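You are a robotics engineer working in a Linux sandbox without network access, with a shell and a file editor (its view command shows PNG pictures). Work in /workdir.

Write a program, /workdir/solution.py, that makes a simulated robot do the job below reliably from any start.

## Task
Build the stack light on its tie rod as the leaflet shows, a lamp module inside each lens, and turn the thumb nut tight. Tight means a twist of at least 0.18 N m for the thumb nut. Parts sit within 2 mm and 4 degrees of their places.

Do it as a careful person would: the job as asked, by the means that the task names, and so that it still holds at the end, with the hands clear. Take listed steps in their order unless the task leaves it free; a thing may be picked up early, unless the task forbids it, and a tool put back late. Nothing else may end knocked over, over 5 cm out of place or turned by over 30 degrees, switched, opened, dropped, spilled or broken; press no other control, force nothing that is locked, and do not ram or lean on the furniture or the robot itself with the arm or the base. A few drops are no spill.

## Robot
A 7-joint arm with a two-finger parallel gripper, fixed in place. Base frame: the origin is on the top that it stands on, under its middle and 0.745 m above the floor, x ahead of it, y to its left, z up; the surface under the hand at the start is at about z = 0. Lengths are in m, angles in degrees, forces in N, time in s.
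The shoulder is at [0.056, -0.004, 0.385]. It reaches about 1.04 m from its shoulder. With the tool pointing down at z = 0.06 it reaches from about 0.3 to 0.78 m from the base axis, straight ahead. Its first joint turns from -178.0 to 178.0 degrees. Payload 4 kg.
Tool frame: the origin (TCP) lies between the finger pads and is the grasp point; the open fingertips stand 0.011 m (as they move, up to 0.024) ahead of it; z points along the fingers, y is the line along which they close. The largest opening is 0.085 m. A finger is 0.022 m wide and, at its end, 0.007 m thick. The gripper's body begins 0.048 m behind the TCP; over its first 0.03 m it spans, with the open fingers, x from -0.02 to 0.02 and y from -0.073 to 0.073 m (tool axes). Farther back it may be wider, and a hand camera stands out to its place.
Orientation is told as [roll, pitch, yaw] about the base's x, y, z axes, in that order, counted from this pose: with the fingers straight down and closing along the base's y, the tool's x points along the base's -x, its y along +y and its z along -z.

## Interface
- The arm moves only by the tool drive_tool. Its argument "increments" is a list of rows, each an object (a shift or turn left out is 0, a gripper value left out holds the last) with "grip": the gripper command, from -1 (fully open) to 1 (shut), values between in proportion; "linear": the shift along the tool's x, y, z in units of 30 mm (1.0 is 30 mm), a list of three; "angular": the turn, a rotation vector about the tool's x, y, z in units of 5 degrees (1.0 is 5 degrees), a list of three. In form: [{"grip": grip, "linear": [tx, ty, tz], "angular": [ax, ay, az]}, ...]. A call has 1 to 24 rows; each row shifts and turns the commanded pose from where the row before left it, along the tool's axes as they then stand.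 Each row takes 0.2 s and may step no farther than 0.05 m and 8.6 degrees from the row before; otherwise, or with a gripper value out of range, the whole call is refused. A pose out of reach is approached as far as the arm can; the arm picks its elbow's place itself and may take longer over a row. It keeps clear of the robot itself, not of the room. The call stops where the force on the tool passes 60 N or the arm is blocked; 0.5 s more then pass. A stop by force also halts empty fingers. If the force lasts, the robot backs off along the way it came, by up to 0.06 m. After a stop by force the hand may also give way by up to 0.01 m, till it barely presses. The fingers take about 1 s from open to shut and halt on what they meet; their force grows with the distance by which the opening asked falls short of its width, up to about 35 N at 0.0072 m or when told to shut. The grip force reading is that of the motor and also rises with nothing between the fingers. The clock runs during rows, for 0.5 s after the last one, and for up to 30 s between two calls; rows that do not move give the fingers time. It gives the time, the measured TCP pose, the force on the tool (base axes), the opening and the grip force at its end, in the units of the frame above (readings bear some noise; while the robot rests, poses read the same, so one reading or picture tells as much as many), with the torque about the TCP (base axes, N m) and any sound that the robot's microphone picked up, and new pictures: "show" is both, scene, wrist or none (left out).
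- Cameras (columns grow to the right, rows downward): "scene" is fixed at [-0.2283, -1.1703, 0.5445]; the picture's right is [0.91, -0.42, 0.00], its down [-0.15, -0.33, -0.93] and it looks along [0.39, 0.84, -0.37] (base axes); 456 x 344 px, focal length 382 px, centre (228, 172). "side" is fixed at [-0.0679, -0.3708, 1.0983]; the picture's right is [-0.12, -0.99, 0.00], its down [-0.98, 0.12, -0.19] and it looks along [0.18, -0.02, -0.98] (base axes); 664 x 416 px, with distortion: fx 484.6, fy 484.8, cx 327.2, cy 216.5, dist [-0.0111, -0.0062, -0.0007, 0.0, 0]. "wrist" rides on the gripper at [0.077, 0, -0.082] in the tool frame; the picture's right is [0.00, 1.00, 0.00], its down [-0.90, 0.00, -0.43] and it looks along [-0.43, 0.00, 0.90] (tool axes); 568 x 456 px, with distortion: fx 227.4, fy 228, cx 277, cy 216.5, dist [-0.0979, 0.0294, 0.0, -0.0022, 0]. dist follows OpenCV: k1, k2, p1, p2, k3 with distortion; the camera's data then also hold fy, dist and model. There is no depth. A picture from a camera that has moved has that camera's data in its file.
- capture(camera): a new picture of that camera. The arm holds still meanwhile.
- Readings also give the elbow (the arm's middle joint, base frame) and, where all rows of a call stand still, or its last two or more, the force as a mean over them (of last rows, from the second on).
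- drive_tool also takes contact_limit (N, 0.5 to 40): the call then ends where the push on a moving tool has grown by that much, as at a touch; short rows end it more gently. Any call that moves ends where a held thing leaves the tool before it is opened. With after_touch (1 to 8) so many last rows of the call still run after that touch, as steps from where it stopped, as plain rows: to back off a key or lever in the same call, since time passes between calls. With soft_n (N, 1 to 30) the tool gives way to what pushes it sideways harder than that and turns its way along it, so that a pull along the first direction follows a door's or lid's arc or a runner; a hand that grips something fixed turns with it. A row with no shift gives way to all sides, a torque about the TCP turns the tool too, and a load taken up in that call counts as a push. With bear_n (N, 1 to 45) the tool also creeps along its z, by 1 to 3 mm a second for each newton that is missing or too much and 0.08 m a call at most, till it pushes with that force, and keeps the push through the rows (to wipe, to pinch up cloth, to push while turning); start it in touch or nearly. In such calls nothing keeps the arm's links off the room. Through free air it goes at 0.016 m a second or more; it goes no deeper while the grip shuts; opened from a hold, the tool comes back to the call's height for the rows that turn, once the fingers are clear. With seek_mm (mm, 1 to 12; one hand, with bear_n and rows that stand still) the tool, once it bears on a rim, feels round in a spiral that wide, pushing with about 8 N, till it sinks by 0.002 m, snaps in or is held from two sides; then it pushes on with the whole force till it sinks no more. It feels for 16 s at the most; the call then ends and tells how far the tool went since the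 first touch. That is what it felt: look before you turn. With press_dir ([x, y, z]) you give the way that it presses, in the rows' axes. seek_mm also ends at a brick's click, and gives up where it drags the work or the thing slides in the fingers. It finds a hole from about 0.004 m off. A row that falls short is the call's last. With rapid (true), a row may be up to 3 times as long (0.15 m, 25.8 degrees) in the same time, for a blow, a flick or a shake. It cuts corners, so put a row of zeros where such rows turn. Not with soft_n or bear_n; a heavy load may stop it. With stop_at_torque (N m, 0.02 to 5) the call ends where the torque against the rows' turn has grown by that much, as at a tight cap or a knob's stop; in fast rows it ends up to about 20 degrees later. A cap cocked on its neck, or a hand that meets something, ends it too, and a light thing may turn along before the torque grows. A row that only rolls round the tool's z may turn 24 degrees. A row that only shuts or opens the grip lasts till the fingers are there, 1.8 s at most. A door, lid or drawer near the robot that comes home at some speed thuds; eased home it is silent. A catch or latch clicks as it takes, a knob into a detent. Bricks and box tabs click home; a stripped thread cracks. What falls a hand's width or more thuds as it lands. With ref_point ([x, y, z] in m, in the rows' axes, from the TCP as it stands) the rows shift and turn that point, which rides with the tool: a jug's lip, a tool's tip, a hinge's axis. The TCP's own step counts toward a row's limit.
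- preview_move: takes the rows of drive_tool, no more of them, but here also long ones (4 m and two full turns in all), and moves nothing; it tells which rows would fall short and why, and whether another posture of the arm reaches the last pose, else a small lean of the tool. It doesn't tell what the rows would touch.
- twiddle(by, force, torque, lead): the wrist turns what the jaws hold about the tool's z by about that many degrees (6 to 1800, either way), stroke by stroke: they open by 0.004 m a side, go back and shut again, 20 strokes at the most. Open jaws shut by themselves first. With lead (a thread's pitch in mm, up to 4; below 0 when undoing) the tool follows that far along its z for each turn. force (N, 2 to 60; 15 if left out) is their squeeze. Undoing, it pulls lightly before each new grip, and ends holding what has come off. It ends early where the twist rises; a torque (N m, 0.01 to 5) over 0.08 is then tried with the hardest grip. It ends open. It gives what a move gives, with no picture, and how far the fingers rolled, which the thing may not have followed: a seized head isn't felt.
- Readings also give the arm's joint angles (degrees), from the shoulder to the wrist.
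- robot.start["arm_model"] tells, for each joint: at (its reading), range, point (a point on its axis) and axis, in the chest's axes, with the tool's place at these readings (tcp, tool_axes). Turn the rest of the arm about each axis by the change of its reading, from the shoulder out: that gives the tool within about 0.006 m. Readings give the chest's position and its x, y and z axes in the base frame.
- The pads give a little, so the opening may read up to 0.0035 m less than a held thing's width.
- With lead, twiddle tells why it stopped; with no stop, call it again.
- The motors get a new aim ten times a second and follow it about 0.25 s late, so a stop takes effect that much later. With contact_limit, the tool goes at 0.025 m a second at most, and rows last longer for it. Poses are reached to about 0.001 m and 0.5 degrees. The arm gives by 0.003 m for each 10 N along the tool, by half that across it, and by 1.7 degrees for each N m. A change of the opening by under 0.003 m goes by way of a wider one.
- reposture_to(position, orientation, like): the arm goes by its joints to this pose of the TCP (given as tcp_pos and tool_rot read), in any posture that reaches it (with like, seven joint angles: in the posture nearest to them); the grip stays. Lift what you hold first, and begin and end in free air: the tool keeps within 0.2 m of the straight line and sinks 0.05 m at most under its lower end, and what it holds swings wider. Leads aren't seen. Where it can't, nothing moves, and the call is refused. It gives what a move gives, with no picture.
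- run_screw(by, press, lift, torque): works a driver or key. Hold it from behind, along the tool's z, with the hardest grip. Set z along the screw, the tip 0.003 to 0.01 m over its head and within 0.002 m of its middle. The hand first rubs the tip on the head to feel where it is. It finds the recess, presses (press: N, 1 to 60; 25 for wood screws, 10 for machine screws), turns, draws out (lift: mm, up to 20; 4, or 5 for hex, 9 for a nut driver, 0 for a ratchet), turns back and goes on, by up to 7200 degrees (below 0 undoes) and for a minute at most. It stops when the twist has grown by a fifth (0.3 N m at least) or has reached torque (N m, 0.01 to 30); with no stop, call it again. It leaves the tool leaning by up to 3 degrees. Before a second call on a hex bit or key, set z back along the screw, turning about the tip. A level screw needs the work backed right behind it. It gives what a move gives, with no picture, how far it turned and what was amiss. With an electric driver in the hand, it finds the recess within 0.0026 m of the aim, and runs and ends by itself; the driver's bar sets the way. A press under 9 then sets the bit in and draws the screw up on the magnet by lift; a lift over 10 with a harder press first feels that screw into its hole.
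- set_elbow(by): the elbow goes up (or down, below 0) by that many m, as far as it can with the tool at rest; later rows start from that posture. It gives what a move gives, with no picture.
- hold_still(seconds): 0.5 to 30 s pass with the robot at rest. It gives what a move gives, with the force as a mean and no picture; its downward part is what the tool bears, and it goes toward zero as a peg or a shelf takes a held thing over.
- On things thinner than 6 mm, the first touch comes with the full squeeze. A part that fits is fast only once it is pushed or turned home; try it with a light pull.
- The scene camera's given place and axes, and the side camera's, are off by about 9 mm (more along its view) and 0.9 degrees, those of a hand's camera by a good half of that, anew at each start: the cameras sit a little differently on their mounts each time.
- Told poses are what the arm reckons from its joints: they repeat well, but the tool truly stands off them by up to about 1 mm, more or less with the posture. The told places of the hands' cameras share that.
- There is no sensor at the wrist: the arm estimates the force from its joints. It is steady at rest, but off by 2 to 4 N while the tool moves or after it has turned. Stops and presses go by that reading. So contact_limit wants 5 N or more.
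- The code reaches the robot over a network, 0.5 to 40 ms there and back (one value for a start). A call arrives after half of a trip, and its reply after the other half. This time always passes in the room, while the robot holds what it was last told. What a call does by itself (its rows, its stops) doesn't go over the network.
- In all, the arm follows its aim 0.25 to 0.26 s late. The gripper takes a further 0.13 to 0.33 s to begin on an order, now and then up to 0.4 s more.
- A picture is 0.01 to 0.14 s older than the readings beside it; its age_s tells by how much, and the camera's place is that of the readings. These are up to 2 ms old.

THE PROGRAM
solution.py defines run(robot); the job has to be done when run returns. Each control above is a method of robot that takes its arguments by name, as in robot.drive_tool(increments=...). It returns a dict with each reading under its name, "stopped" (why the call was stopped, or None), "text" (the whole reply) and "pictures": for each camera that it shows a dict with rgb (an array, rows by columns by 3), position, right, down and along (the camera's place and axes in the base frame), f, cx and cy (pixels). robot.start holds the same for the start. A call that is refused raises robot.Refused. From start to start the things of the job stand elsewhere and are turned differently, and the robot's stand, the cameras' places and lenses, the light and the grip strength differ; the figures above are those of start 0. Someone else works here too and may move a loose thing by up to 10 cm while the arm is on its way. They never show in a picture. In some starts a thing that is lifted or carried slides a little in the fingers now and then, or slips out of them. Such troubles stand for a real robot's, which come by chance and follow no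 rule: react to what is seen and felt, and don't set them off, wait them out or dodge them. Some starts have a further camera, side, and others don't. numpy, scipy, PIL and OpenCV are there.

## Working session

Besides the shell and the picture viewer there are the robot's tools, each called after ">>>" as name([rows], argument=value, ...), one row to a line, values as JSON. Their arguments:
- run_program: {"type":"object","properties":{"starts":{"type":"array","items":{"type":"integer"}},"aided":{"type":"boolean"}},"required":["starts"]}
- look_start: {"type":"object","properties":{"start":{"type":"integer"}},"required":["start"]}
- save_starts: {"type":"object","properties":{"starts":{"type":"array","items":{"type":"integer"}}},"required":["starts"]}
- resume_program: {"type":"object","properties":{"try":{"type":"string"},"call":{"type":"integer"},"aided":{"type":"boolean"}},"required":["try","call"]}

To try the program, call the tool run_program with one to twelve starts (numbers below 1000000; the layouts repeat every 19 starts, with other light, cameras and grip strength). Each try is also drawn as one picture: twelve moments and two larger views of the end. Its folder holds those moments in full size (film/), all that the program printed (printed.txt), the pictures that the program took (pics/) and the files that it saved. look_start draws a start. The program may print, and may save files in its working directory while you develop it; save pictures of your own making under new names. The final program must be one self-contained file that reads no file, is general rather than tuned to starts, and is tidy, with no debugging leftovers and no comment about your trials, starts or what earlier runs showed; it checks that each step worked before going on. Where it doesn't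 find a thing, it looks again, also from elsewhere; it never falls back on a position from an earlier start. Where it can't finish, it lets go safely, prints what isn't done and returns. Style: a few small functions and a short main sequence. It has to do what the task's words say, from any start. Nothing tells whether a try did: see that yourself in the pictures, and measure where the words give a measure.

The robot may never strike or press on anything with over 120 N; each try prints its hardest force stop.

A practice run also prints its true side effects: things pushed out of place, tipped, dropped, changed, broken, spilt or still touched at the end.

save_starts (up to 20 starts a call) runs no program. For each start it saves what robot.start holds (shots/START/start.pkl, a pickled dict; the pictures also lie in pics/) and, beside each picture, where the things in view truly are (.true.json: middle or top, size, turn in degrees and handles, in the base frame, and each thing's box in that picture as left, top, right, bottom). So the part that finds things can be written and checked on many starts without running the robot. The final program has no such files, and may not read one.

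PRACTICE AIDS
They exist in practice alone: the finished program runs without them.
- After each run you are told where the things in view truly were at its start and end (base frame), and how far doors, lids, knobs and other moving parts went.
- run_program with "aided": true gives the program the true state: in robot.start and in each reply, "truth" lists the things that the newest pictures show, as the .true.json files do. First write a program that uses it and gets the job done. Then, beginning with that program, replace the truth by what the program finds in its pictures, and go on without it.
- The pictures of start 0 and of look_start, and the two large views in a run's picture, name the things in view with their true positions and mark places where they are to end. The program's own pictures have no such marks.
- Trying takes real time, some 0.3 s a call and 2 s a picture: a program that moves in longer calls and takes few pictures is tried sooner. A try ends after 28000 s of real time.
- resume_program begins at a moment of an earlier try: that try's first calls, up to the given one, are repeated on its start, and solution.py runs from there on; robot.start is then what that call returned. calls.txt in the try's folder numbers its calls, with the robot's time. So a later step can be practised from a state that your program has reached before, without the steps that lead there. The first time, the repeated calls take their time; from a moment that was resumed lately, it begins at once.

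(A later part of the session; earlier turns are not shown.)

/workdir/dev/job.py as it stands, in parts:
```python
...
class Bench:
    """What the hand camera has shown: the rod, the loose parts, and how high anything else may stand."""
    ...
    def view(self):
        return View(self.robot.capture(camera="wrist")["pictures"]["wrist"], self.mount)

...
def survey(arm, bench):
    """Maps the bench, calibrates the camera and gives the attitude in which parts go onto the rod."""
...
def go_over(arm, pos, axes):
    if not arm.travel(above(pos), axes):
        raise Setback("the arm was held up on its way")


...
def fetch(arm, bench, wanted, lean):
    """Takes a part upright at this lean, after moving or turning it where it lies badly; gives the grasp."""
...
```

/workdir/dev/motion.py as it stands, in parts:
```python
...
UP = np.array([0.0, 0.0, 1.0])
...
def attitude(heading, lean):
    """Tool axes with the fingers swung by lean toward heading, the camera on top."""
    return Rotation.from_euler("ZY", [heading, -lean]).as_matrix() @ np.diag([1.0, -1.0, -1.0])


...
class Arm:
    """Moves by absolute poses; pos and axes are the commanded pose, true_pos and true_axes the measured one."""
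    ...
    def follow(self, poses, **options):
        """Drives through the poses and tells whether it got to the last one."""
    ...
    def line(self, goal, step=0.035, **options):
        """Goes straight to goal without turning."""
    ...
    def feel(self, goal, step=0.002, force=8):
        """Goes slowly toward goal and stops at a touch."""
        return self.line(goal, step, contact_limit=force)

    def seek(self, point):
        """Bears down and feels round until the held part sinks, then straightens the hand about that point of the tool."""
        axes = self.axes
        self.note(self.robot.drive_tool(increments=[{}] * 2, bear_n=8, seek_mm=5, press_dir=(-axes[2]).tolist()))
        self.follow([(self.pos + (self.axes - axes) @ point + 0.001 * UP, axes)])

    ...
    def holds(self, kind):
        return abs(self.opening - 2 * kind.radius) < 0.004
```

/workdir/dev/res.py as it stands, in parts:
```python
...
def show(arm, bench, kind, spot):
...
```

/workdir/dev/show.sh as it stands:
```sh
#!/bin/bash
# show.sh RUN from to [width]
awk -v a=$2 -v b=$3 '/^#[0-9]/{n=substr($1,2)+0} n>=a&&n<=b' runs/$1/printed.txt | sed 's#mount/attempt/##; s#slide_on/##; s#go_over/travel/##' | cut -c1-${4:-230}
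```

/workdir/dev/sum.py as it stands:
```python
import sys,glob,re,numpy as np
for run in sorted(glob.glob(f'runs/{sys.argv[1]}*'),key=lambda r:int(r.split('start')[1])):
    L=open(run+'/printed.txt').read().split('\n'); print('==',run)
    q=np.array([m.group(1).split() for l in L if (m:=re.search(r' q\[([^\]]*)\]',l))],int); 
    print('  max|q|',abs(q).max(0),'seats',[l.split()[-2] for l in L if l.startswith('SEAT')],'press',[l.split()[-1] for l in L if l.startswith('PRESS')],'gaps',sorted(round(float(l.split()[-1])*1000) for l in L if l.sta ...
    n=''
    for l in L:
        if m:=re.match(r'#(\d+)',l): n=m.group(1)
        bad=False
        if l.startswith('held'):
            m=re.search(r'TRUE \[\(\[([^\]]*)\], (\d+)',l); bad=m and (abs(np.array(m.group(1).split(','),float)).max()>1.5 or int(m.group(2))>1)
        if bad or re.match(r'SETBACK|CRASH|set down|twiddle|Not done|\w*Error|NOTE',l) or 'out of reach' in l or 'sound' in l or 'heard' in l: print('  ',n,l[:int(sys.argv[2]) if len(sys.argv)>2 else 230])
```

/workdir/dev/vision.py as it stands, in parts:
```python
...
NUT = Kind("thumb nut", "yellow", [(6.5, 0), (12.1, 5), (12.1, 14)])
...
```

View /workdir/runs/033_start17/film.png

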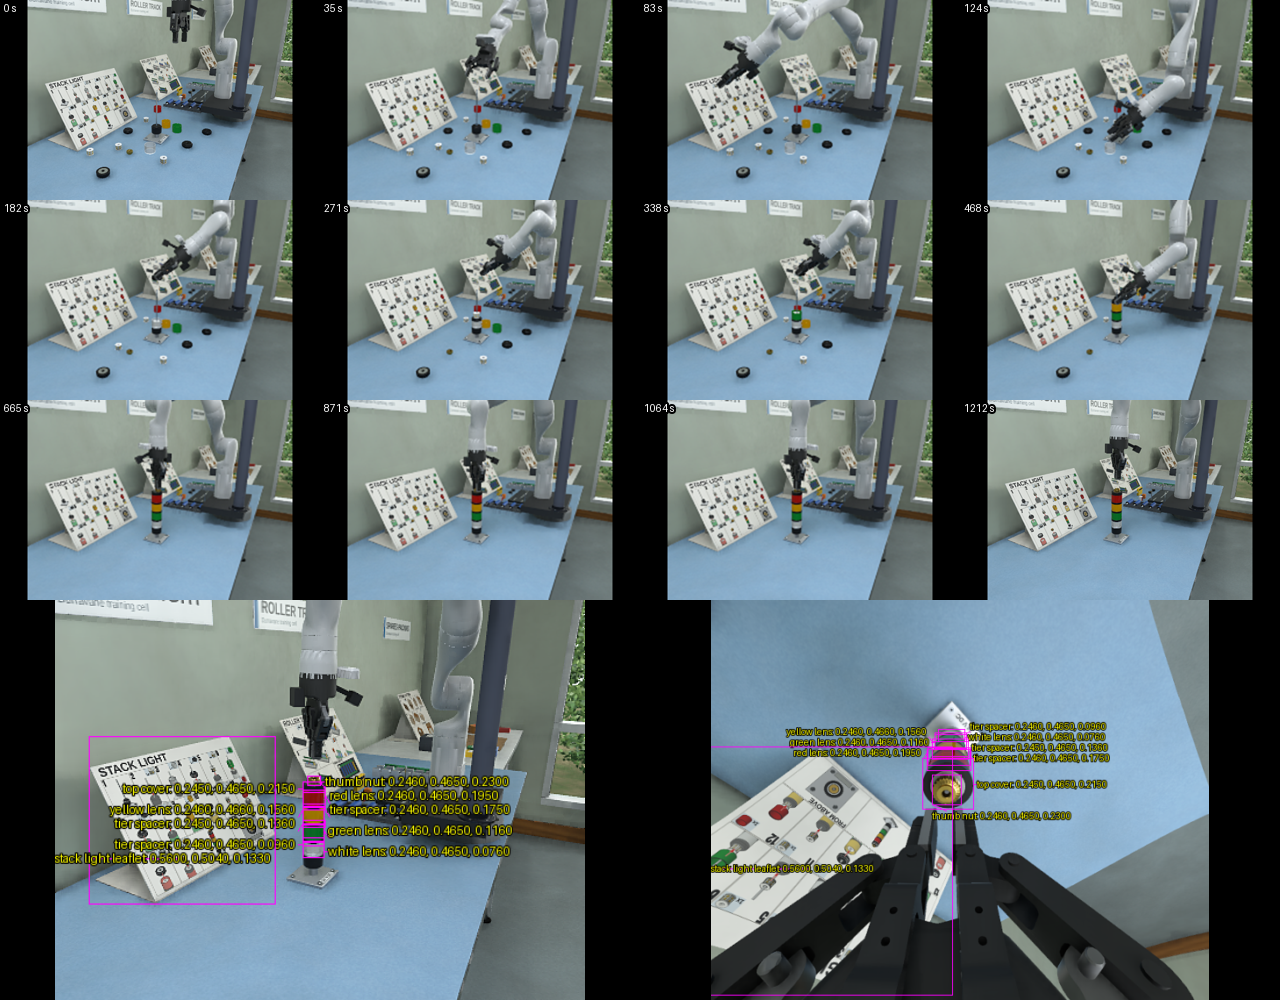

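```bash
cd /workdir && dev/show.sh 033_start15 431 443 330; echo; dev/show.sh 033_start7 450 460 330; for s in 1 3 9 10 11 12 13 14 16; do echo $s $(grep -B1 'SEAT thumb' runs/033_start$s/printed.txt | grep -o 'p\[[^]]*\]') $(grep 'tighten' runs/033_start$s/printed.txt | grep -o "p\[[^]]*\]\|rolled': '[0-9]*"); done
```

```text
#431 line t718.7 p[485.2 195.2 281.7] F[-0.2 0.1 0.2] o25.1 g21 q[24 28 0 93 0 58 0]   
#432 check_held/view PIC 56 [('thumb nut', [0.486, 0.195, 0.26], 0)]
held thumb nut [ 1.7 -0.7  0. ] 0.3 -0.26 TRUE [([1.0, -0.0, -2.0], 0)]
#433 feel/line t719.9 p[485.2 195.2 266.1] F[0.9 0.4 0.4] o25.1 g22 q[24 30 0 94 0 56 0]   
#434 feel/line t722.4 p[484.8 195.7 257.7] F[0.5 0.6 -0.5] o25.1 g22 q[24 30 -1 95 0 55 0] STOP  
SEAT thumb nut 1.8 0.0251
#435 check_held/view PIC 57 [('thumb nut', [0.485, 0.196, 0.236], 0)]
held thumb nut [ 1.1 -0.4  0. ] 0.3 -0.42 TRUE [([1.0, 0.0, -2.0], 0)]
#436 seek t739.5 p[487.2 197.0 254.0] F[-7.5 -7.8 7.9] o24.8 g21 q[25 31 0 94 1 55 -2]  {'the tool went since the first touch': '[0.0026, 0.0013, -0.0037]'} 
#437 seek t740.3 p[487.1 197.0 253.9] F[-5.4 -6.6 6.2] o25.1 g21 q[24 31 -1 95 1 54 0]   
#438 feel/line t741.2 p[488.0 197.4 252.8] F[-6.1 -7.2 11.2] o24.8 g22 q[24 31 -1 95 1 54 0]   
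SEAT thumb nut -3.1 0.0248
#439 tighten t805.2 p[485.0 196.1 248.4] F[2.5 0.6 -5.8] o38.0 g0 q[60 41 58 97 -38 64 -176]  {'fingers rolled': '930.0', 'strokes': '6'} T[0.23, 0.21, -0.27]
twiddle  0.2484
#440 tighten t865.3 p[485.0 195.9 248.1] F[1.6 1.1 -6.4] o38.0 g0 q[59 41 58 97 -38 64 -175]  {'fingers rolled': '720.0', 'strokes': '5'} T[0.12, 0.03, -0.17]
twiddle  0.2481
#441 tighten t932.5 p[485.1 196.2 247.9] F[-0.4 -0.7 -0.8] o38.0 g0 q[33 31 13 96 -8 54 -47] STOP {'fingers rolled': '547.0', 'strokes': '6'} T[0.42, -0.15, 0.06]
twiddle it turns too hard, or the strokes slip, at about 0.21 N m 0.2479
#442 tighten/grip t933.8 p[485.1 196.2 248.0] F[-0.5 -0.8 -0.6] o25.1 g24 q[33 31 13 96 -8 54 -47]   
#443 tighten t938.9 p[485.6 196.3 247.6] F[0.4 0.6 -3.0] o26.1 g25 q[48 34 37 97 -24 57 -125]   

#450 check_held/view PIC 49 [('thumb nut', [0.274, 0.411, 0.261], 1)]
held thumb nut [0.1 1.  0. ] 0.34 0.01 TRUE [([0.0, -0.0, -0.0], 1)]
#451 feel/line t776.3 p[274.0 410.7 265.5] F[-0.6 0.2 -1.5] o26.1 g25 q[61 29 -2 96 1 55 0]   
#452 feel/line t778.1 p[274.7 410.1 257.5] F[0.7 0.9 1.4] o26.1 g25 q[60 30 -2 96 1 54 0] STOP  
SEAT thumb nut 1.7 0.0261
#453 check_held/view PIC 50 [('thumb nut', [0.275, 0.411, 0.238], 0)]
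held thumb nut [0.1 0.5 0. ] 0.31 0.14 TRUE [([1.0, 0.0, 0.0], 0)]
#454 seek t793.0 p[274.9 410.7 253.0] F[0.4 0.1 1.2] o25.2 g23 q[60 29 -4 98 2 52 1] STOP {'the tool went since the first touch': '[0.0005, 0.0006, -0.0031]', 'stopped in row 2': 'it sank and bears again, or is held from two sides; the commanded pose is now the measured one'} 
#455 seek t793.7 p[275.1 411.0 253.0] F[1.1 1.1 -0.2] o25.2 g23 q[60 30 -3 96 2 54 0]   
#456 feel/line t794.6 p[275.1 411.0 253.0] F[0.2 -0.9 2.1] o25.2 g22 q[60 30 -3 96 2 54 0]   
SEAT thumb nut -2.8 0.0252
#457 tighten t860.1 p[275.3 410.9 250.7] F[2.0 0.7 -0.2] o38.1 g0 q[98 40 58 98 -38 64 -175]  {'fingers rolled': '930.0', 'strokes': '6'} T[0.02, 0.37, -0.07]
twiddle  0.2507
#458 tighten t921.2 p[274.9 410.5 248.8] F[1.7 -0.5 0.2] o38.1 g0 q[98 40 58 98 -38 63 -175]  {'fingers rolled': '720.0', 'strokes': '5'} T[0.11, 0.45, -0.06]
twiddle  0.2488
#459 tighten t997.5 p[275.1 410.4 247.2] F[-1.9 -1.1 -3.7] o38.1 g0 q[72 30 15 98 -10 53 -58] STOP {'fingers rolled': '553.0', 'strokes': '7'} T[0.16, -0.21, 0.08]
twiddle the twist at the wrist rose to the torque asked for 0.2472
#460 mount/press_home/grip t998.2 p[275.1 410.4 247.1] F[-1.8 -1.0 -3.7] o38.1 g0 q[72 30 15 98 -10 53 -58]   
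1 p[246.7 466.5 256.1] p[246.4 465.5 254.0] rolled': '920 p[246.0 465.4 253.0] rolled': '720 p[245.8 465.3 251.4] rolled': '587
3 p[95.3 -484.1 255.6] p[95.8 -484.4 253.5] rolled': '930 p[96.1 -484.4 252.7] rolled': '720 p[95.3 -484.6 251.7] rolled': '558
9 p[564.0 -246.5 256.1] p[565.0 -247.3 253.5] rolled': '910 p[564.7 -246.8 253.6] rolled': '720 p[564.1 -246.6 251.8] rolled': '603 p[564.3 -246.6 251.8] rolled': '17
10 p[503.7 155.8 256.2] p[502.4 155.0 252.5] rolled': '930 p[503.0 155.0 248.9] rolled': '720 p[502.8 155.1 246.8] rolled': '500 p[502.7 155.1 246.9] p[502.4 154.4 246.7] p[502.4 154.4 246.8]
11 p[196.1 -435.6 256.3] p[195.7 -435.4 254.1] rolled': '930 p[196.1 -435.0 251.9] rolled': '720 p[196.2 -435.1 250.1] rolled': '583
12 p[436.6 95.6 256.2] p[435.6 95.3 254.9] rolled': '940 p[435.0 95.6 253.6] rolled': '720 p[435.9 95.2 252.6] rolled': '547
13 p[246.0 -385.6 256.6] p[245.8 -385.2 255.2] rolled': '940 p[245.8 -384.8 254.2] rolled': '710 p[245.4 -385.2 252.6] rolled': '547 p[245.4 -385.2 252.7] p[245.7 -385.2 252.6] p[245.6 -385.2 252.6]
14 p[500.3 154.2 255.5] p[502.4 154.7 252.4] rolled': '930 p[501.9 155.1 249.2] rolled': '720 p[502.0 155.0 247.0] rolled': '553
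16 p[146.0 -384.0 255.5] p[146.5 -385.0 252.9] rolled': '940 p[146.6 -384.4 250.9] rolled': '720 p[146.3 -384.5 249.3] rolled': '553
```

```bash
cd /workdir && dev/show.sh 033_start9 172 178 420; echo; dev/show.sh 033_start15 122 150 170 | grep -v sweep; echo; dev/show.sh 033_start14 340 352 200
```

```text
#172 fetch/pick/view PIC 29 
close tier spacer [ 447.1 -142.7    0. ] 0.89 -0.44
#173 fetch/pick/line t308.4 p[453.2 -135.4 73.1] F[-0.5 0.4 0.1] o60.7 g0 q[5 68 1 82 -147 -73 23]   
#174 fetch/pick/feel/line t311.0 p[453.2 -135.7 24.8] F[-0.1 -0.4 -1.4] o60.7 g0 q[5 74 1 79 -146 -71 21]   
#175 fetch/pick/grip t312.8 p[453.2 -135.7 24.8] F[0.5 -0.6 -1.2] o45.5 g18 q[5 74 1 79 -146 -71 21]   
#176 rise/line t314.7 p[454.1 -135.9 228.7] F[1.4 -0.7 2.1] o39.3 g0 q[4 50 -1 85 -146 -85 30] STOP {'stopped in row 8': 'the held thing left the tool; the commanded pose is now the measured one'} 
SETBACK the arm was held up on its way
#177 empty_hand/grip t316.0 p[452.4 -135.7 225.3] F[0.2 0.2 -0.8] o61.2 g0 q[4 51 -1 85 -146 -85 29]   
#178 empty_hand/rise/line t317.1 p[452.9 -135.8 296.2] F[0.6 0.1 -2.2] o61.2 g0 q[4 44 -2 83 -146 -92 34]   

#126 fetch/pick/view PIC 20 
plan lamp module [680.6 144.8   0. ] [0. 0. 1.] 0.9 0.0032571860953078246
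#131 fetch/pick/view PIC 21 
plan lamp module [558.1 305.7   0. ] [0. 0. 1.] 0.9 0.009661924965583695
#136 fetch/pick/view PIC 22 
plan lamp module [678.8  90.6   0. ] [0. 0. 1.] 0 0.011941640829222113
#147 fetch/pick/view PIC 23 
SETBACK the lamp module does not stay in one place
#148 empty_hand/grip t262.2 p[678.8 90.2 300.4] F[1.1 -1.8 0.3] o41.3 g0 q[9 49 2 51 -1 80 2]   
#149 empty_hand/grip t263.7 p[678.8 90.2 300.4] F[1.1 -1.7 0.4] o85.1 g0 q[9 49 2 51 -1 80 2]   
#150 empty_hand/view PIC 24 

#340 fetch/pick/sweep/reposture t567.7 p[416.4 319.9 299.8] F[0.5 -3.2 0.0] o33.2 g0 q[41 28 -2 89 1 62 -2]   
#341 fetch/pick/view PIC 46 
plan thumb nut [415.2 320.2   0. ] [0. 0. 1.] 0 0.01072975389372034
#342 fetch/pick/grip t569.1 p[416.4 320.0 299.7] F[0.5 -3.2 -0.2] o38.4 g0 q[41 28 -2 89 1 62 -2]   
#343 fetch/pick/line t571.0 p[415.6 320.9 81.8] F[0.3 -2.4 2.7] o38.4 g0 q[41 49 -2 100 2 31 -4]   
#344 fetch/pick/view PIC 47 
close thumb nut [415.2 319.9   0. ] 0.82 -0.25
#345 fetch/pick/line t571.9 p[415.0 319.9 74.3] F[1.1 -2.1 3.7] o38.4 g0 q[41 50 -1 100 2 30 -4]   
#346 fetch/pick/feel/line t574.4 p[415.2 320.2 26.8] F[0.5 0.2 -1.6] o38.4 g0 q[41 56 -1 100 2 25 -4]   
#347 fetch/pick/grip t575.5 p[415.2 320.2 26.7] F[0.3 0.0 -2.1] o16.4 g0 q[41 56 -1 100 2 25 -4]   
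SETBACK the fingers missed the thumb nut
#348 empty_hand/grip t576.8 p[415.2 320.3 26.7] F[0.2 0.2 -2.2] o38.4 g0 q[41 56 -1 100 2 25 -4]   
#349 empty_hand/rise/line t579.7 p[415.3 320.3 299.4] F[-2.1 -2.4 -3.3] o38.4 g0 q[41 28 -1 89 0 62 -2]   
#350 empty_hand/grip t581.2 p[415.3 320.3 299.1] F[-2.2 -2.2 -2.9] o85.3 g0 q[41 28 -1 89 0 62 -2]   
#351 empty_hand/view PIC 48 
#352 mount/press_home/sweep t584.2 p[343.1 99.4 299.5] F[-0.3 0.3 -2.6] o85.3 g0 q[24 7 6 121 -1 52 2]   
```

```bash
cd /workdir
cat > dev/res_nut.py <<'E'


def roll(arm, by, **options):
    return arm.follow([(arm.pos, arm.axes @ Rotation.from_euler("z", a, degrees=True).as_matrix()) for a in np.linspace(0, by, int(abs(by) / 12) + 2)[1:]], **options)


def nut_truth(arm, bench):
    bench.view()
    return [(np.round(np.array(t['centre']) * 1000).tolist(), t['tilt']) for t in arm.robot.truth if t['name'] == 'thumb nut']


def run(robot):
    arm, bench = Arm(robot), Bench(robot)
    bench.rod_axes = survey(arm, bench)
    grasp = fetch(arm, bench, NUT, 0)
    axes = attitude(arm.free_bearing, 0)
    pos = bench.rod - axes @ grasp
    go_over(arm, pos, axes)
    mode = int(abs(robot.start['pictures']['wrist']['f']) * 1000) % 2
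    for off in [(0, 0), (0, 1.5), (0, -2.5), (1.5, 0), (-2.5, 0), (0, 3.5), (0, 0)]:
        for mode in ('soft', 'bear'):
            p = pos + axes @ np.r_[off, 0] / 1000
            arm.follow([(p + 0.25 * UP, axes)])
            arm.feel(p + 0.239 * UP, 0.01); arm.feel(p + 0.22 * UP, force=10)
            z0 = arm.true_pos.copy()
            roll(arm, 150, bear_n=8, **({'soft_n': 5} if mode == 'soft' else {}))
            z1, F1, tilt = arm.true_pos.copy(), arm.reply['contact_force'], arm.reply['tool_rot']
            arm.pos = arm.true_pos
            free = arm.feel(arm.pos + 0.006 * UP, 0.001, force=7)
            print('NOTE', mode, off, 'touch', np.round((z0 - pos) * 1000, 1), 'turned', np.round((z1 - pos) * 1000, 1), F1, tilt, 'pull', 'FREE' if free else 'fast', np.round((arm.true_pos - pos)[2] * 1000, 1), nut_truth(arm, bench), arm.opening, arm.reply['gripper_force'])
            if not free:
                roll(arm, -230); arm.feel(arm.pos + 0.012 * UP, 0.002, force=12); roll(arm, 80)
            else:
                arm.line(arm.pos + 0.01 * UP); roll(arm, -150)
            back = Rotation.from_matrix(arm.axes.T @ axes).as_rotvec()
            arm.follow([(arm.pos, arm.axes @ Rotation.from_rotvec(back * k / 6).as_matrix()) for k in range(1, 7)])
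            if not arm.holds(NUT):
                return
E
cat dev/motion.py dev/vision.py dev/job.py dev/res_nut.py dev/spy.py > solution.py
```

```text
(no output)
```

>>> run_program(starts=[10,14,15,17], aided=true)

```text
start 10: the program ran to its end; ended at 149 s after 83 calls; force stops 0; side effects: none; picture: runs/034_start10/film.png
truly, at the start (base frame, m): lamp module middle [0.341, 0.133, 0.011], turned 17.0 degrees; white lens middle [0.546, 0.072, 0.016], turned 52.0 degrees; tier spacer middle [0.619, 0.212, 0.009], turned -140.0 degrees; lamp module middle [0.714, 0.281, 0.011], turned -70.0 degrees; green lens middle [0.61, 0.113, 0.016], turned -156.0 degrees; tier spacer middle [0.497, -0.149, 0.009], turned -42.0 degrees; lamp module middle [0.728, 0.175, 0.011], turned -76.0 degrees; yellow lens middle [0.532, 0.259, 0.016], turned 54.0 degrees; tier spacer middle [0.494, -0.011, 0.009], turned 32.0 degrees; lamp module middle [0.759, 0.383, 0.011], turned 34.0 degrees; red lens middle [0.402, 0.078, 0.016], turned 81.0 degrees; top cover middle [0.411, 0.247, 0.009], turned 86.0 degrees; thumb nut middle [0.644, 0.285, 0.007], turned 52.0 degrees; stack light leaflet middle [0.739, -0.019, 0.133], turned -135.0 degrees
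truly, at the end (base frame, m): lamp module middle [0.341, 0.133, 0.011], turned 17.0 degrees; white lens middle [0.546, 0.072, 0.016], turned 52.0 degrees; tier spacer middle [0.619, 0.212, 0.009], turned -140.0 degrees; lamp module middle [0.714, 0.281, 0.011], turned -70.0 degrees; green lens middle [0.61, 0.113, 0.016], turned -156.0 degrees; tier spacer middle [0.497, -0.149, 0.009], turned -42.0 degrees; lamp module middle [0.728, 0.175, 0.011], turned -76.0 degrees; yellow lens middle [0.532, 0.259, 0.016], turned 54.0 degrees; tier spacer middle [0.494, -0.011, 0.009], turned 32.0 degrees; lamp module middle [0.759, 0.383, 0.011], turned 34.0 degrees; red lens middle [0.402, 0.078, 0.016], turned 81.0 degrees; top cover middle [0.411, 0.247, 0.009], turned 86.0 degrees; thumb nut middle [0.503, 0.155, 0.236], turned -78.0 degrees; stack light leaflet middle [0.739, -0.019, 0.133], turned -135.0 degrees

start 14: the program ran to its end; ended at 372 s after 199 calls; force stops 0; side effects: tower nut is still touched; picture: runs/034_start14/film.png
truly, at the start (base frame, m): lamp module middle [0.484, -0.066, 0.011], turned 107.0 degrees; white lens middle [0.316, 0.282, 0.016], turned -127.0 degrees; tier spacer middle [0.769, 0.296, 0.009], turned 15.0 degrees; lamp module middle [0.728, 0.231, 0.011], turned 23.0 degrees; green lens middle [0.634, 0.102, 0.016], turned -75.0 degrees; tier spacer middle [0.497, 0.288, 0.009], turned -10.0 degrees; lamp module middle [0.612, 0.193, 0.011], turned -42.0 degrees; yellow lens middle [0.372, -0.05, 0.016], turned -96.0 degrees; tier spacer middle [0.493, 0.026, 0.009], turned 76.0 degrees; lamp module middle [0.344, 0.124, 0.011], turned 117.0 degrees; red lens middle [0.429, -0.18, 0.016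], turned -146.0 degrees; top cover middle [0.72, 0.135, 0.009], turned 60.0 degrees; thumb nut middle [0.418, 0.321, 0.007], turned -5.0 degrees
truly, at the end (base frame, m): lamp module middle [0.484, -0.066, 0.011], turned 107.0 degrees; white lens middle [0.316, 0.282, 0.016], turned -127.0 degrees; tier spacer middle [0.769, 0.296, 0.009], turned 15.0 degrees; lamp module middle [0.728, 0.231, 0.011], turned 23.0 degrees; green lens middle [0.634, 0.102, 0.016], turned -75.0 degrees; tier spacer middle [0.497, 0.288, 0.009], turned -10.0 degrees; lamp module middle [0.612, 0.193, 0.011], turned -42.0 degrees; yellow lens middle [0.372, -0.05, 0.016], turned -96.0 degrees; tier spacer middle [0.493, 0.026, 0.009], turned 76.0 degrees; lamp module middle [0.344, 0.124, 0.011], turned 117.0 degrees; red lens middle [0.429, -0.18, 0.016], turned -146.0 degrees; top cover middle [0.72, 0.135, 0.009], turned 60.0 degrees; thumb nut middle [0.5, 0.154, 0.242], turned 94.0 degrees; stack light leaflet middle [0.731, -0.088, 0.133], turned -134.0 degrees

start 15: the program ran to its end; ended at 392 s after 205 calls; force stops 0; side effects: tower nut is still touched; picture: runs/034_start15/film.png
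truly, at the start (base frame, m): lamp module middle [0.678, 0.092, 0.011], turned -136.0 degrees; white lens middle [0.462, 0.1, 0.016], turned -40.0 degrees; tier spacer middle [0.443, 0.299, 0.009], turned -13.0 degrees; lamp module middle [0.559, 0.305, 0.011], turned -86.0 degrees; green lens middle [0.725, -0.001, 0.016], turned 79.0 degrees; tier spacer middle [0.805, 0.262, 0.009], turned 154.0 degrees; lamp module middle [0.294, 0.286, 0.011], turned -5.0 degrees; yellow lens middle [0.588, 0.171, 0.016], turned 74.0 degrees; tier spacer middle [0.536, 0.371, 0.009], turned 158.0 degrees; lamp module middle [0.68, 0.146, 0.011], turned 65.0 degrees; red lens middle [0.557, 0.064, 0.016], turned 159.0 degrees; top cover middle [0.37, 0.074, 0.009], turned 105.0 degrees; thumb nut middle [0.638, 0.275, 0.007], turned 10.0 degrees
truly, at the end (base frame, m): lamp module middle [0.678, 0.092, 0.011], turned -136.0 degrees; white lens middle [0.462, 0.1, 0.016], turned -40.0 degrees; tier spacer middle [0.443, 0.299, 0.009], turned -13.0 degrees; lamp module middle [0.559, 0.305, 0.011], turned -86.0 degrees; green lens middle [0.725, -0.001, 0.016], turned 79.0 degrees; tier spacer middle [0.805, 0.262, 0.009], turned 154.0 degrees; lamp module middle [0.294, 0.286, 0.011], turned -5.0 degrees; yellow lens middle [0.588, 0.171, 0.016], turned 74.0 degrees; tier spacer middle [0.536, 0.371, 0.009], turned 158.0 degrees; lamp module middle [0.68, 0.146, 0.011], turned 65.0 degrees; red lens middle [0.557, 0.064, 0.016], turned 159.0 degrees; top cover middle [0.37, 0.074, 0.009], turned 105.0 degrees; thumb nut middle [0.486, 0.195, 0.249], turned 11.0 degrees; stack light leaflet middle [0.49, 0.523, 0.133], turned 2.0 degrees

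start 17: the program ran to its end; ended at 179 s after 105 calls; force stops 0; side effects: none; picture: runs/034_start17/film.png
truly, at the start (base frame, m): lamp module middle [0.133, 0.623, 0.011], turned 123.0 degrees; white lens middle [0.217, 0.577, 0.016], turned 39.0 degrees; tier spacer middle [0.096, 0.468, 0.009], turned -161.0 degrees; lamp module middle [0.384, 0.324, 0.011], turned 177.0 degrees; green lens middle [0.193, 0.351, 0.016], turned 177.0 degrees; tier spacer middle [0.056, 0.309, 0.009], turned 161.0 degrees; lamp module middle [0.417, 0.708, 0.011], turned 33.0 degrees; yellow lens middle [0.263, 0.329, 0.016], turned -73.0 degrees; tier spacer middle [0.395, 0.476, 0.009], turned -91.0 degrees; lamp module middle [0.342, 0.621, 0.011], turned 123.0 degrees; red lens middle [0.401, 0.158, 0.016], turned -123.0 degrees; top cover middle [0.283, 0.787, 0.009], turned 150.0 degrees; thumb nut middle [0.28, 0.631, 0.007], turned -177.0 degrees
truly, at the end (base frame, m): lamp module middle [0.133, 0.623, 0.011], turned 123.0 degrees; white lens middle [0.217, 0.577, 0.016], turned 39.0 degrees; tier spacer middle [0.096, 0.468, 0.009], turned -161.0 degrees; lamp module middle [0.384, 0.324, 0.011], turned 177.0 degrees; green lens middle [0.193, 0.351, 0.016], turned 177.0 degrees; tier spacer middle [0.056, 0.309, 0.009], turned 161.0 degrees; lamp module middle [0.417, 0.708, 0.011], turned 33.0 degrees; yellow lens middle [0.263, 0.329, 0.016], turned -73.0 degrees; tier spacer middle [0.395, 0.476, 0.009], turned -91.0 degrees; lamp module middle [0.342, 0.621, 0.011], turned 123.0 degrees; red lens middle [0.401, 0.158, 0.016], turned -123.0 degrees; top cover middle [0.283, 0.787, 0.009], turned 150.0 degrees; thumb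 nut middle [0.246, 0.465, 0.236], turned 33.0 degrees; stack light leaflet middle [0.56, 0.504, 0.133], turned -93.0 degrees
```

```bash
cd /workdir && python3 dev/sum.py 034 260 | tr -s ' ' | grep -v 'max|q'
```

```text
== runs/034_start10
 70 NOTE soft (0, 0) touch [ 2.000e-01 -9.000e-01 2.293e+02] turned [ 0.5 -0.9 227.1] [-0.6, -1.6, 8.2] [0.2, 0.0, 48.9] pull FREE 227.2 [([503.0, 155.0, 236.0], 0)] 0.0252 20.0
 79 NOTE bear (0, 0) touch [-1.000e-01 1.000e-01 2.404e+02] turned [ 0.7 -1.7 239.6] [-1.2, -1.3, 7.0] [-0.1, -0.3, 49.1] pull fast 239.6 [([503.0, 155.0, 236.0], 0)] 0.016 0.0
== runs/034_start14
 70 NOTE soft (0, 0) touch [-4.000e-01 -1.000e-01 2.289e+02] turned [ 2.7 2.2 228.3] [4.5, 3.2, 6.5] [-0.5, -0.5, 49.4] pull fast 228.3 [([503.0, 155.0, 236.0], 0)] 0.0252 21.1
 80 NOTE bear (0, 0) touch [ -0.4 0. 228.6] turned [ 2.4 1.8 227.7] [3.7, 1.3, 6.1] [-0.8, -1.1, 49.7] pull fast 227.7 [([503.0, 155.0, 236.0], 0)] 0.0252 21.0
 90 NOTE soft (0, 1.5) touch [ -2. -3.5 230.6] turned [ -1.1 -2.9 230.5] [-1.2, 1.4, 9.7] [-1.9, -0.2, 49.6] pull fast 230.6 [([500.0, 149.0, 239.0], 2)] 0.0252 21.0
 100 NOTE bear (0, 1.5) touch [ -0.3 0.5 227.9] turned [ 1.9 1.9 226.2] [4.5, 4.0, 8.5] [-2.0, -0.7, 49.5] pull fast 226.2 [([503.0, 155.0, 236.0], 0)] 0.0252 21.1
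 110 NOTE soft (0, -2.5) touch [-2.000e-01 5.000e-01 2.261e+02] turned [ 2. 1.6 224.9] [3.5, -1.1, 7.9] [-1.5, -1.0, 49.7] pull fast 224.9 [([503.0, 155.0, 236.0], 0)] 0.0252 25.0
 120 NOTE bear (0, -2.5) touch [ -3.7 2.9 227.5] turned [ 2.6 2.6 224.6] [8.9, 2.0, 9.5] [-1.9, -1.8, 49.4] pull fast 224.6 [([503.0, 155.0, 236.0], 0)] 0.0252 25.4
 130 NOTE soft (1.5, 0) touch [ 1.5 0.9 226.8] turned [ 2.3 2.1 224.3] [1.6, 4.7, 7.0] [-1.9, -1.3, 49.4] pull fast 224.3 [([503.0, 155.0, 236.0], 0)] 0.0252 25.5
 140 NOTE bear (1.5, 0) touch [ 0.4 0.3 226.7] turned [ 1.1 0.8 222.9] [-1.1, 4.3, 6.1] [-1.7, -1.4, 49.4] pull fast 222.9 [([503.0, 155.0, 236.0], 0)] 0.026 26.5
 150 NOTE soft (-2.5, 0) touch [ -2.3 -2.8 226. ] turned [ -0. -0.7 223.6] [4.0, 3.5, 4.8] [-1.7, -1.6, 49.5] pull fast 223.6 [([503.0, 155.0, 236.0], 0)] 0.0252 25.1
 160 NOTE bear (-2.5, 0) touch [ -4.8 -2.9 226. ] turned [ -3. -0.8 225.5] [0.9, 2.3, 9.4] [-1.9, -1.7, 49.6] pull FREE 226.3 [([498.0, 152.0, 239.0], 1)] 0.0248 25.3
 169 NOTE soft (0, 3.5) touch [ -0.7 -5.4 225.8] turned [ 0.5 -5.1 225.5] [0.7, -2.6, 9.9] [-0.8, -2.0, 49.5] pull FREE 226.5 [([502.0, 150.0, 240.0], 1)] 0.0248 24.7
 178 NOTE bear (0, 3.5) touch [ 0.4 -3.5 225.9] turned [-2.00e-01 -1.30e+00 2.22e+02] [-2.3, 4.3, 10.3] [-0.8, -2.1, 49.4] pull FREE 222.0 [([503.0, 155.0, 236.0], 0)] 0.0248 24.9
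 187 NOTE soft (0, 0) touch [ 0.9 0. 227.6] turned [ 0.5 -0.8 224.3] [-1.2, -1.4, 6.6] [-0.2, 0.3, 49.1] pull FREE 224.3 [([503.0, 155.0, 236.0], 0)] 0.0248 25.1
 196 NOTE bear (0, 0) touch [ 0.3 -0.4 230.8] turned [ 1.000e+00 -1.000e-01 2.273e+02] [0.3, -0.9, 7.2] [0.0, -0.4, 49.1] pull FREE 227.3 [([503.0, 155.0, 236.0], 0)] 0.0252 25.8
== runs/034_start15
 72 NOTE soft (0, 0) touch [-6.000e-01 -1.000e-01 2.291e+02] turned [ 1. 1.2 228.2] [-0.6, 1.1, 7.0] [-0.1, -0.3, 55.2] pull fast 228.2 [([485.0, 196.0, 236.0], 0)] 0.0251 20.1
 82 NOTE bear (0, 0) touch [ -0.7 0. 228.4] turned [ 1. 1.4 227.2] [3.0, 6.4, 5.8] [-0.2, -0.7, 55.2] pull fast 227.1 [([485.0, 196.0, 236.0], 0)] 0.0251 24.3
 92 NOTE soft (0, 1.5) touch [-2.000e-01 0.000e+00 2.274e+02] turned [ 0.7 0.7 226.4] [-3.5, 2.3, 7.2] [0.0, -0.8, 55.5] pull fast 226.4 [([485.0, 196.0, 236.0], 0)] 0.0251 24.5
 102 NOTE bear (0, 1.5) touch [ 0.3 -2.8 229.3] turned [ 1.000e-01 -1.000e-01 2.256e+02] [-2.5, 3.8, 7.7] [0.1, -1.0, 55.5] pull fast 225.6 [([485.0, 196.0, 236.0], 0)] 0.0248 24.4
 112 NOTE soft (0, -2.5) touch [-1.100e+00 -1.000e-01 2.258e+02] turned [ 0.9 1.6 224.8] [1.3, 0.9, 9.0] [-0.2, -1.3, 55.2] pull fast 224.8 [([485.0, 196.0, 236.0], 0)] 0.0248 24.4
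 122 NOTE bear (0, -2.5) touch [ -1.9 -0.3 225.3] turned [ 1.4 2.3 224.3] [6.3, 2.9, 6.3] [-0.6, -1.6, 55.3] pull fast 224.3 [([485.0, 196.0, 236.0], 0)] 0.0248 24.2
 132 NOTE soft (1.5, 0) touch [ 1.5 0.8 228.2] turned [ 3.2 -0.9 228.2] [-0.6, -4.2, 5.9] [-0.8, -1.9, 54.8] pull fast 227.6 [([485.0, 195.0, 238.0], 2)] 0.0251 24.5
 142 NOTE bear (1.5, 0) touch [-1.000e-01 4.000e-01 2.267e+02] turned [1.000e-01 2.000e-01 2.256e+02] [-1.8, -4.1, 6.4] [-0.8, -1.6, 55.2] pull fast 225.6 [([485.0, 196.0, 236.0], 0)] 0.0251 24.0
 152 NOTE soft (-2.5, 0) touch [ -1.4 -0.4 226. ] turned [ 0.8 1.1 224.3] [5.1, 0.2, 5.1] [-0.3, -4.0, 55.0] pull fast 224.3 [([485.0, 196.0, 236.0], 0)] 0.0248 24.5
 162 NOTE bear (-2.5, 0) touch [ -2.3 -1.3 224.3] turned [ 0.9 1.5 222.6] [3.7, 3.6, 6.2] [-0.4, -4.4, 54.9] pull fast 222.6 [([485.0, 196.0, 236.0], 0)] 0.0248 24.0
 172 NOTE soft (0, 3.5) touch [ 1.6 -3.2 224.3] turned [ 2.8 -4.3 224.4] [-1.0, -4.0, 8.0] [-0.7, -4.5, 55.0] pull fast 224.7 [([487.0, 191.0, 239.0], 9)] 0.0248 24.1
 182 NOTE bear (0, 3.5) touch [ -1.5 -0.7 222.2] turned [ 0.5 0.7 220.2] [-3.4, 2.1, 5.8] [-0.5, -4.7, 55.0] pull fast 220.2 [([485.0, 196.0, 236.0], 0)] 0.0248 24.3
 192 NOTE soft (0, 0) touch [ -0. -2.9 222.8] turned [-0.00e+00 -2.00e-01 2.18e+02] [-0.9, 3.5, 6.6] [-0.4, -4.7, 55.1] pull FREE 218.1 [([485.0, 196.0, 236.0], 0)] 0.0248 24.0
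 201 NOTE bear (0, 0) touch [ 0.5 -0.5 227.7] turned [ -0.5 -0.5 224. ] [-2.8, 0.0, 8.3] [-0.2, -0.2, 55.4] pull fast 224.0 [([485.0, 196.0, 236.0], 0)] 0.0251 24.3
== runs/034_start17
 70 NOTE soft (0, 0) touch [ 0.7 -0.7 229.6] turned [ 0.8 1.9 228.8] [2.9, 1.3, 6.5] [-0.4, -0.8, 98.6] pull fast 228.9 [([246.0, 465.0, 236.0], 0)] 0.0256 43.0
 80 NOTE bear (0, 0) touch [ 0.4 -1.6 229.4] turned [ 0.7 2.9 229. ] [1.1, 5.1, 9.6] [-0.6, -0.9, 98.5] pull fast 229.0 [([246.0, 465.0, 236.0], 0)] 0.0252 41.8
 90 NOTE soft (0, 1.5) touch [ 0.5 -1.2 229.1] turned [ 0.9 1.9 228.3] [-1.5, 2.5, 7.8] [-0.7, -1.3, 98.6] pull FREE 228.3 [([246.0, 465.0, 236.0], 0)] 0.0252 41.8
 99 NOTE bear (0, 1.5) touch [ 1.5 -1.7 241.3] turned [ 1. -0.5 241. ] [-2.3, -2.4, 9.0] [-0.1, -0.2, 98.4] pull FREE 243.1 [([246.0, 465.0, 236.0], 0)] 0.0168 0.0
```

```bash
cd /workdir
grep -B4 -A1 'thud' runs/025_start3/printed.txt | cut -c1-260; grep -B3 'thud' runs/033_start1/printed.txt | cut -c1-200; grep -B2 'thud' runs/033_start11/printed.txt | cut -c1-200; dev/show.sh 034_start10 67 70 300
```

```text
close tier spacer [ 141.3 -640.8    0. ] 0.91 -0.42
#257 stack/pick/line t410.5 p[133.7 -635.9 69.9] F[1.2 -0.6 2.2] o60.7 g0 q[-106 66 -3 89 93 -44 -33]   
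#258 stack/pick/feel/line t413.0 p[134.0 -635.8 24.2] F[-0.5 0.8 1.0] o60.7 g0 q[-106 72 -4 86 91 -42 -29]   
#259 stack/pick/grip t414.8 p[133.9 -635.8 24.4] F[-0.4 0.7 1.3] o46.0 g25 q[-106 72 -4 86 92 -42 -29]   
#260 stack/slide_on/go_over/travel/rise/line t417.5 p[134.1 -636.0 300.2] F[-0.4 0.1 0.8] o39.3 g0 q[-102 41 3 90 112 -52 -65]  {'heard': 'thud'} 
#261 stack/slide_on/go_over/travel/sweep t418.2 p[134.0 -635.9 299.9] F[-0.1 -0.8 0.1] o39.3 g0 q[-102 41 3 90 112 -52 -65] STOP {'stopped in row 1': 'the held thing left the tool; the commanded pose is now the measured one'} 
--
#355 screw_on/pick/feel/line t551.7 p[74.7 -761.8 27.2] F[0.7 -0.1 0.2] o38.0 g0 q[-69 76 13 70 -96 -27 48]   
#356 screw_on/pick/grip t553.0 p[74.8 -761.8 27.1] F[1.1 -0.1 0.0] o26.0 g23 q[-69 76 13 70 -96 -27 48]   
set down thumb nut [ 0.004 -0.616  0.   ]
#357 screw_on/set_down/go_over/travel/rise/line t555.4 p[74.7 -761.2 300.7] F[0.8 0.2 0.5] o26.0 g23 q[-76 49 -2 72 -116 -42 86]   
#358 screw_on/set_down/go_over/travel/sweep t557.4 p[67.2 -691.9 300.3] F[-0.1 -0.9 0.3] o16.0 g0 q[-75 37 6 98 -91 -20 68] STOP {'heard': 'thud', 'stopped in row 8': 'the held thing left the tool; the commanded pose is now the measured one'} 
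SETBACK the arm was held up on its way
--
#373 screw_on/set_down/go_over/travel/sweep t578.0 p[94.6 -536.2 300.3] F[0.4 -0.6 -1.6] o25.3 g22 q[-107 24 -26 130 -23 -24 27]   
#374 screw_on/set_down/go_over/travel/sweep/reposture t580.1 p[95.1 -535.8 299.8] F[-0.2 -0.7 -2.0] o25.3 g22 q[-86 21 1 131 1 -22 -1]   
#375 screw_on/set_down/go_over/travel/sweep t582.2 p[2.0 -606.1 299.6] F[-1.2 0.4 -0.8] o25.3 g22 q[-123 32 -25 115 36 -12 -12]   
#376 screw_on/set_down/go_over/travel/sweep/reposture t584.4 p[2.1 -606.5 299.8] F[-2.1 -1.0 -0.3] o25.3 g22 q[-105 29 -1 115 60 -21 -41]   
#377 screw_on/set_down/line t586.4 p[2.8 -605.6 97.2] F[-1.0 -0.3 -0.2] o16.0 g0 q[-97 58 12 117 32 -49 -15] STOP {'heard': 'thud', 'stopped in row 7': 'the held thing left the tool; the commanded pose is now the measured one'} 
#378 screw_on/set_down/feel/line t590.2 p[1.5 -608.8 37.1] F[0.5 0.2 -1.5] o16.0 g0 q[-96 67 12 113 28 -55 -12] STOP  
#415 mount/attempt/slide_on/fetch/pick/feel/line t713.9 p[409.2 196.0 26.5] F[0.3 1.0 1.4] o38.3 g0 q[29 52 0 116 1 12 35]   
#416 mount/attempt/slide_on/fetch/pick/grip t715.2 p[409.3 196.0 26.5] F[0.3 1.0 1.0] o26.1 g28 q[29 52 0 116 1 12 35]   
#417 mount/attempt/slide_on/go_over/travel/rise/line t717.5 p[409.1 196.4 300.3] F[0.1 0.2 0.1] o26.1 g28 q[27 19 -3 104 1 56 35]   
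#418 mount/attempt/slide_on/go_over/travel/sweep t720.5 p[299.9 417.5 299.7] F[1.6 1.1 -0.3] o16.5 g0 q[56 29 -6 88 3 63 4] STOP {'heard': 'thud', 'stopped in row 13': 'the held thing left the tool; t
#395 mount/attempt/slide_on/fetch/pick/feel/line t683.4 p[-8.2 -536.7 26.9] F[-1.2 0.0 0.8] o38.8 g0 q[-98 60 -1 86 2 34 1]   
#396 mount/attempt/slide_on/fetch/pick/grip t685.2 p[-8.2 -536.8 27.1] F[-1.2 -0.1 0.8] o25.2 g41 q[-98 60 -1 86 2 34 1]   
#397 mount/attempt/slide_on/go_over/travel/rise/line t688.0 p[-8.2 -536.4 300.5] F[0.7 0.1 -0.4] o16.4 g0 q[-98 36 -2 75 1 69 2] STOP {'heard': 'thud', 'stopped in row 8': 'the held thing left the too
#67 feel/line t117.0 p[502.6 155.3 256.6] F[-0.7 -1.1 -0.7] o25.6 g21 q[18 30 -1 95 1 54 -1] STOP  
#68 roll t121.4 p[502.9 155.3 254.4] F[-0.6 -1.6 8.2] o25.2 g20 q[44 34 38 96 -24 58 -129]   
#69 feel/line t123.4 p[502.8 155.3 254.5] F[1.5 -2.9 -4.0] o25.2 g20 q[44 34 38 96 -24 58 -129]   
#70 nut_truth/view PIC 12 [('thumb nut', [0.503, 0.155, 0.236], 0)]
NOTE soft (0, 0) touch [ 2.000e-01 -9.000e-01  2.293e+02] turned [  0.5  -0.9 227.1] [-0.6, -1.6, 8.2] [0.2, 0.0, 48.9] pull FREE 227.2 [([503.0, 155.0, 236.0], 0)] 0.0252 20.0
```

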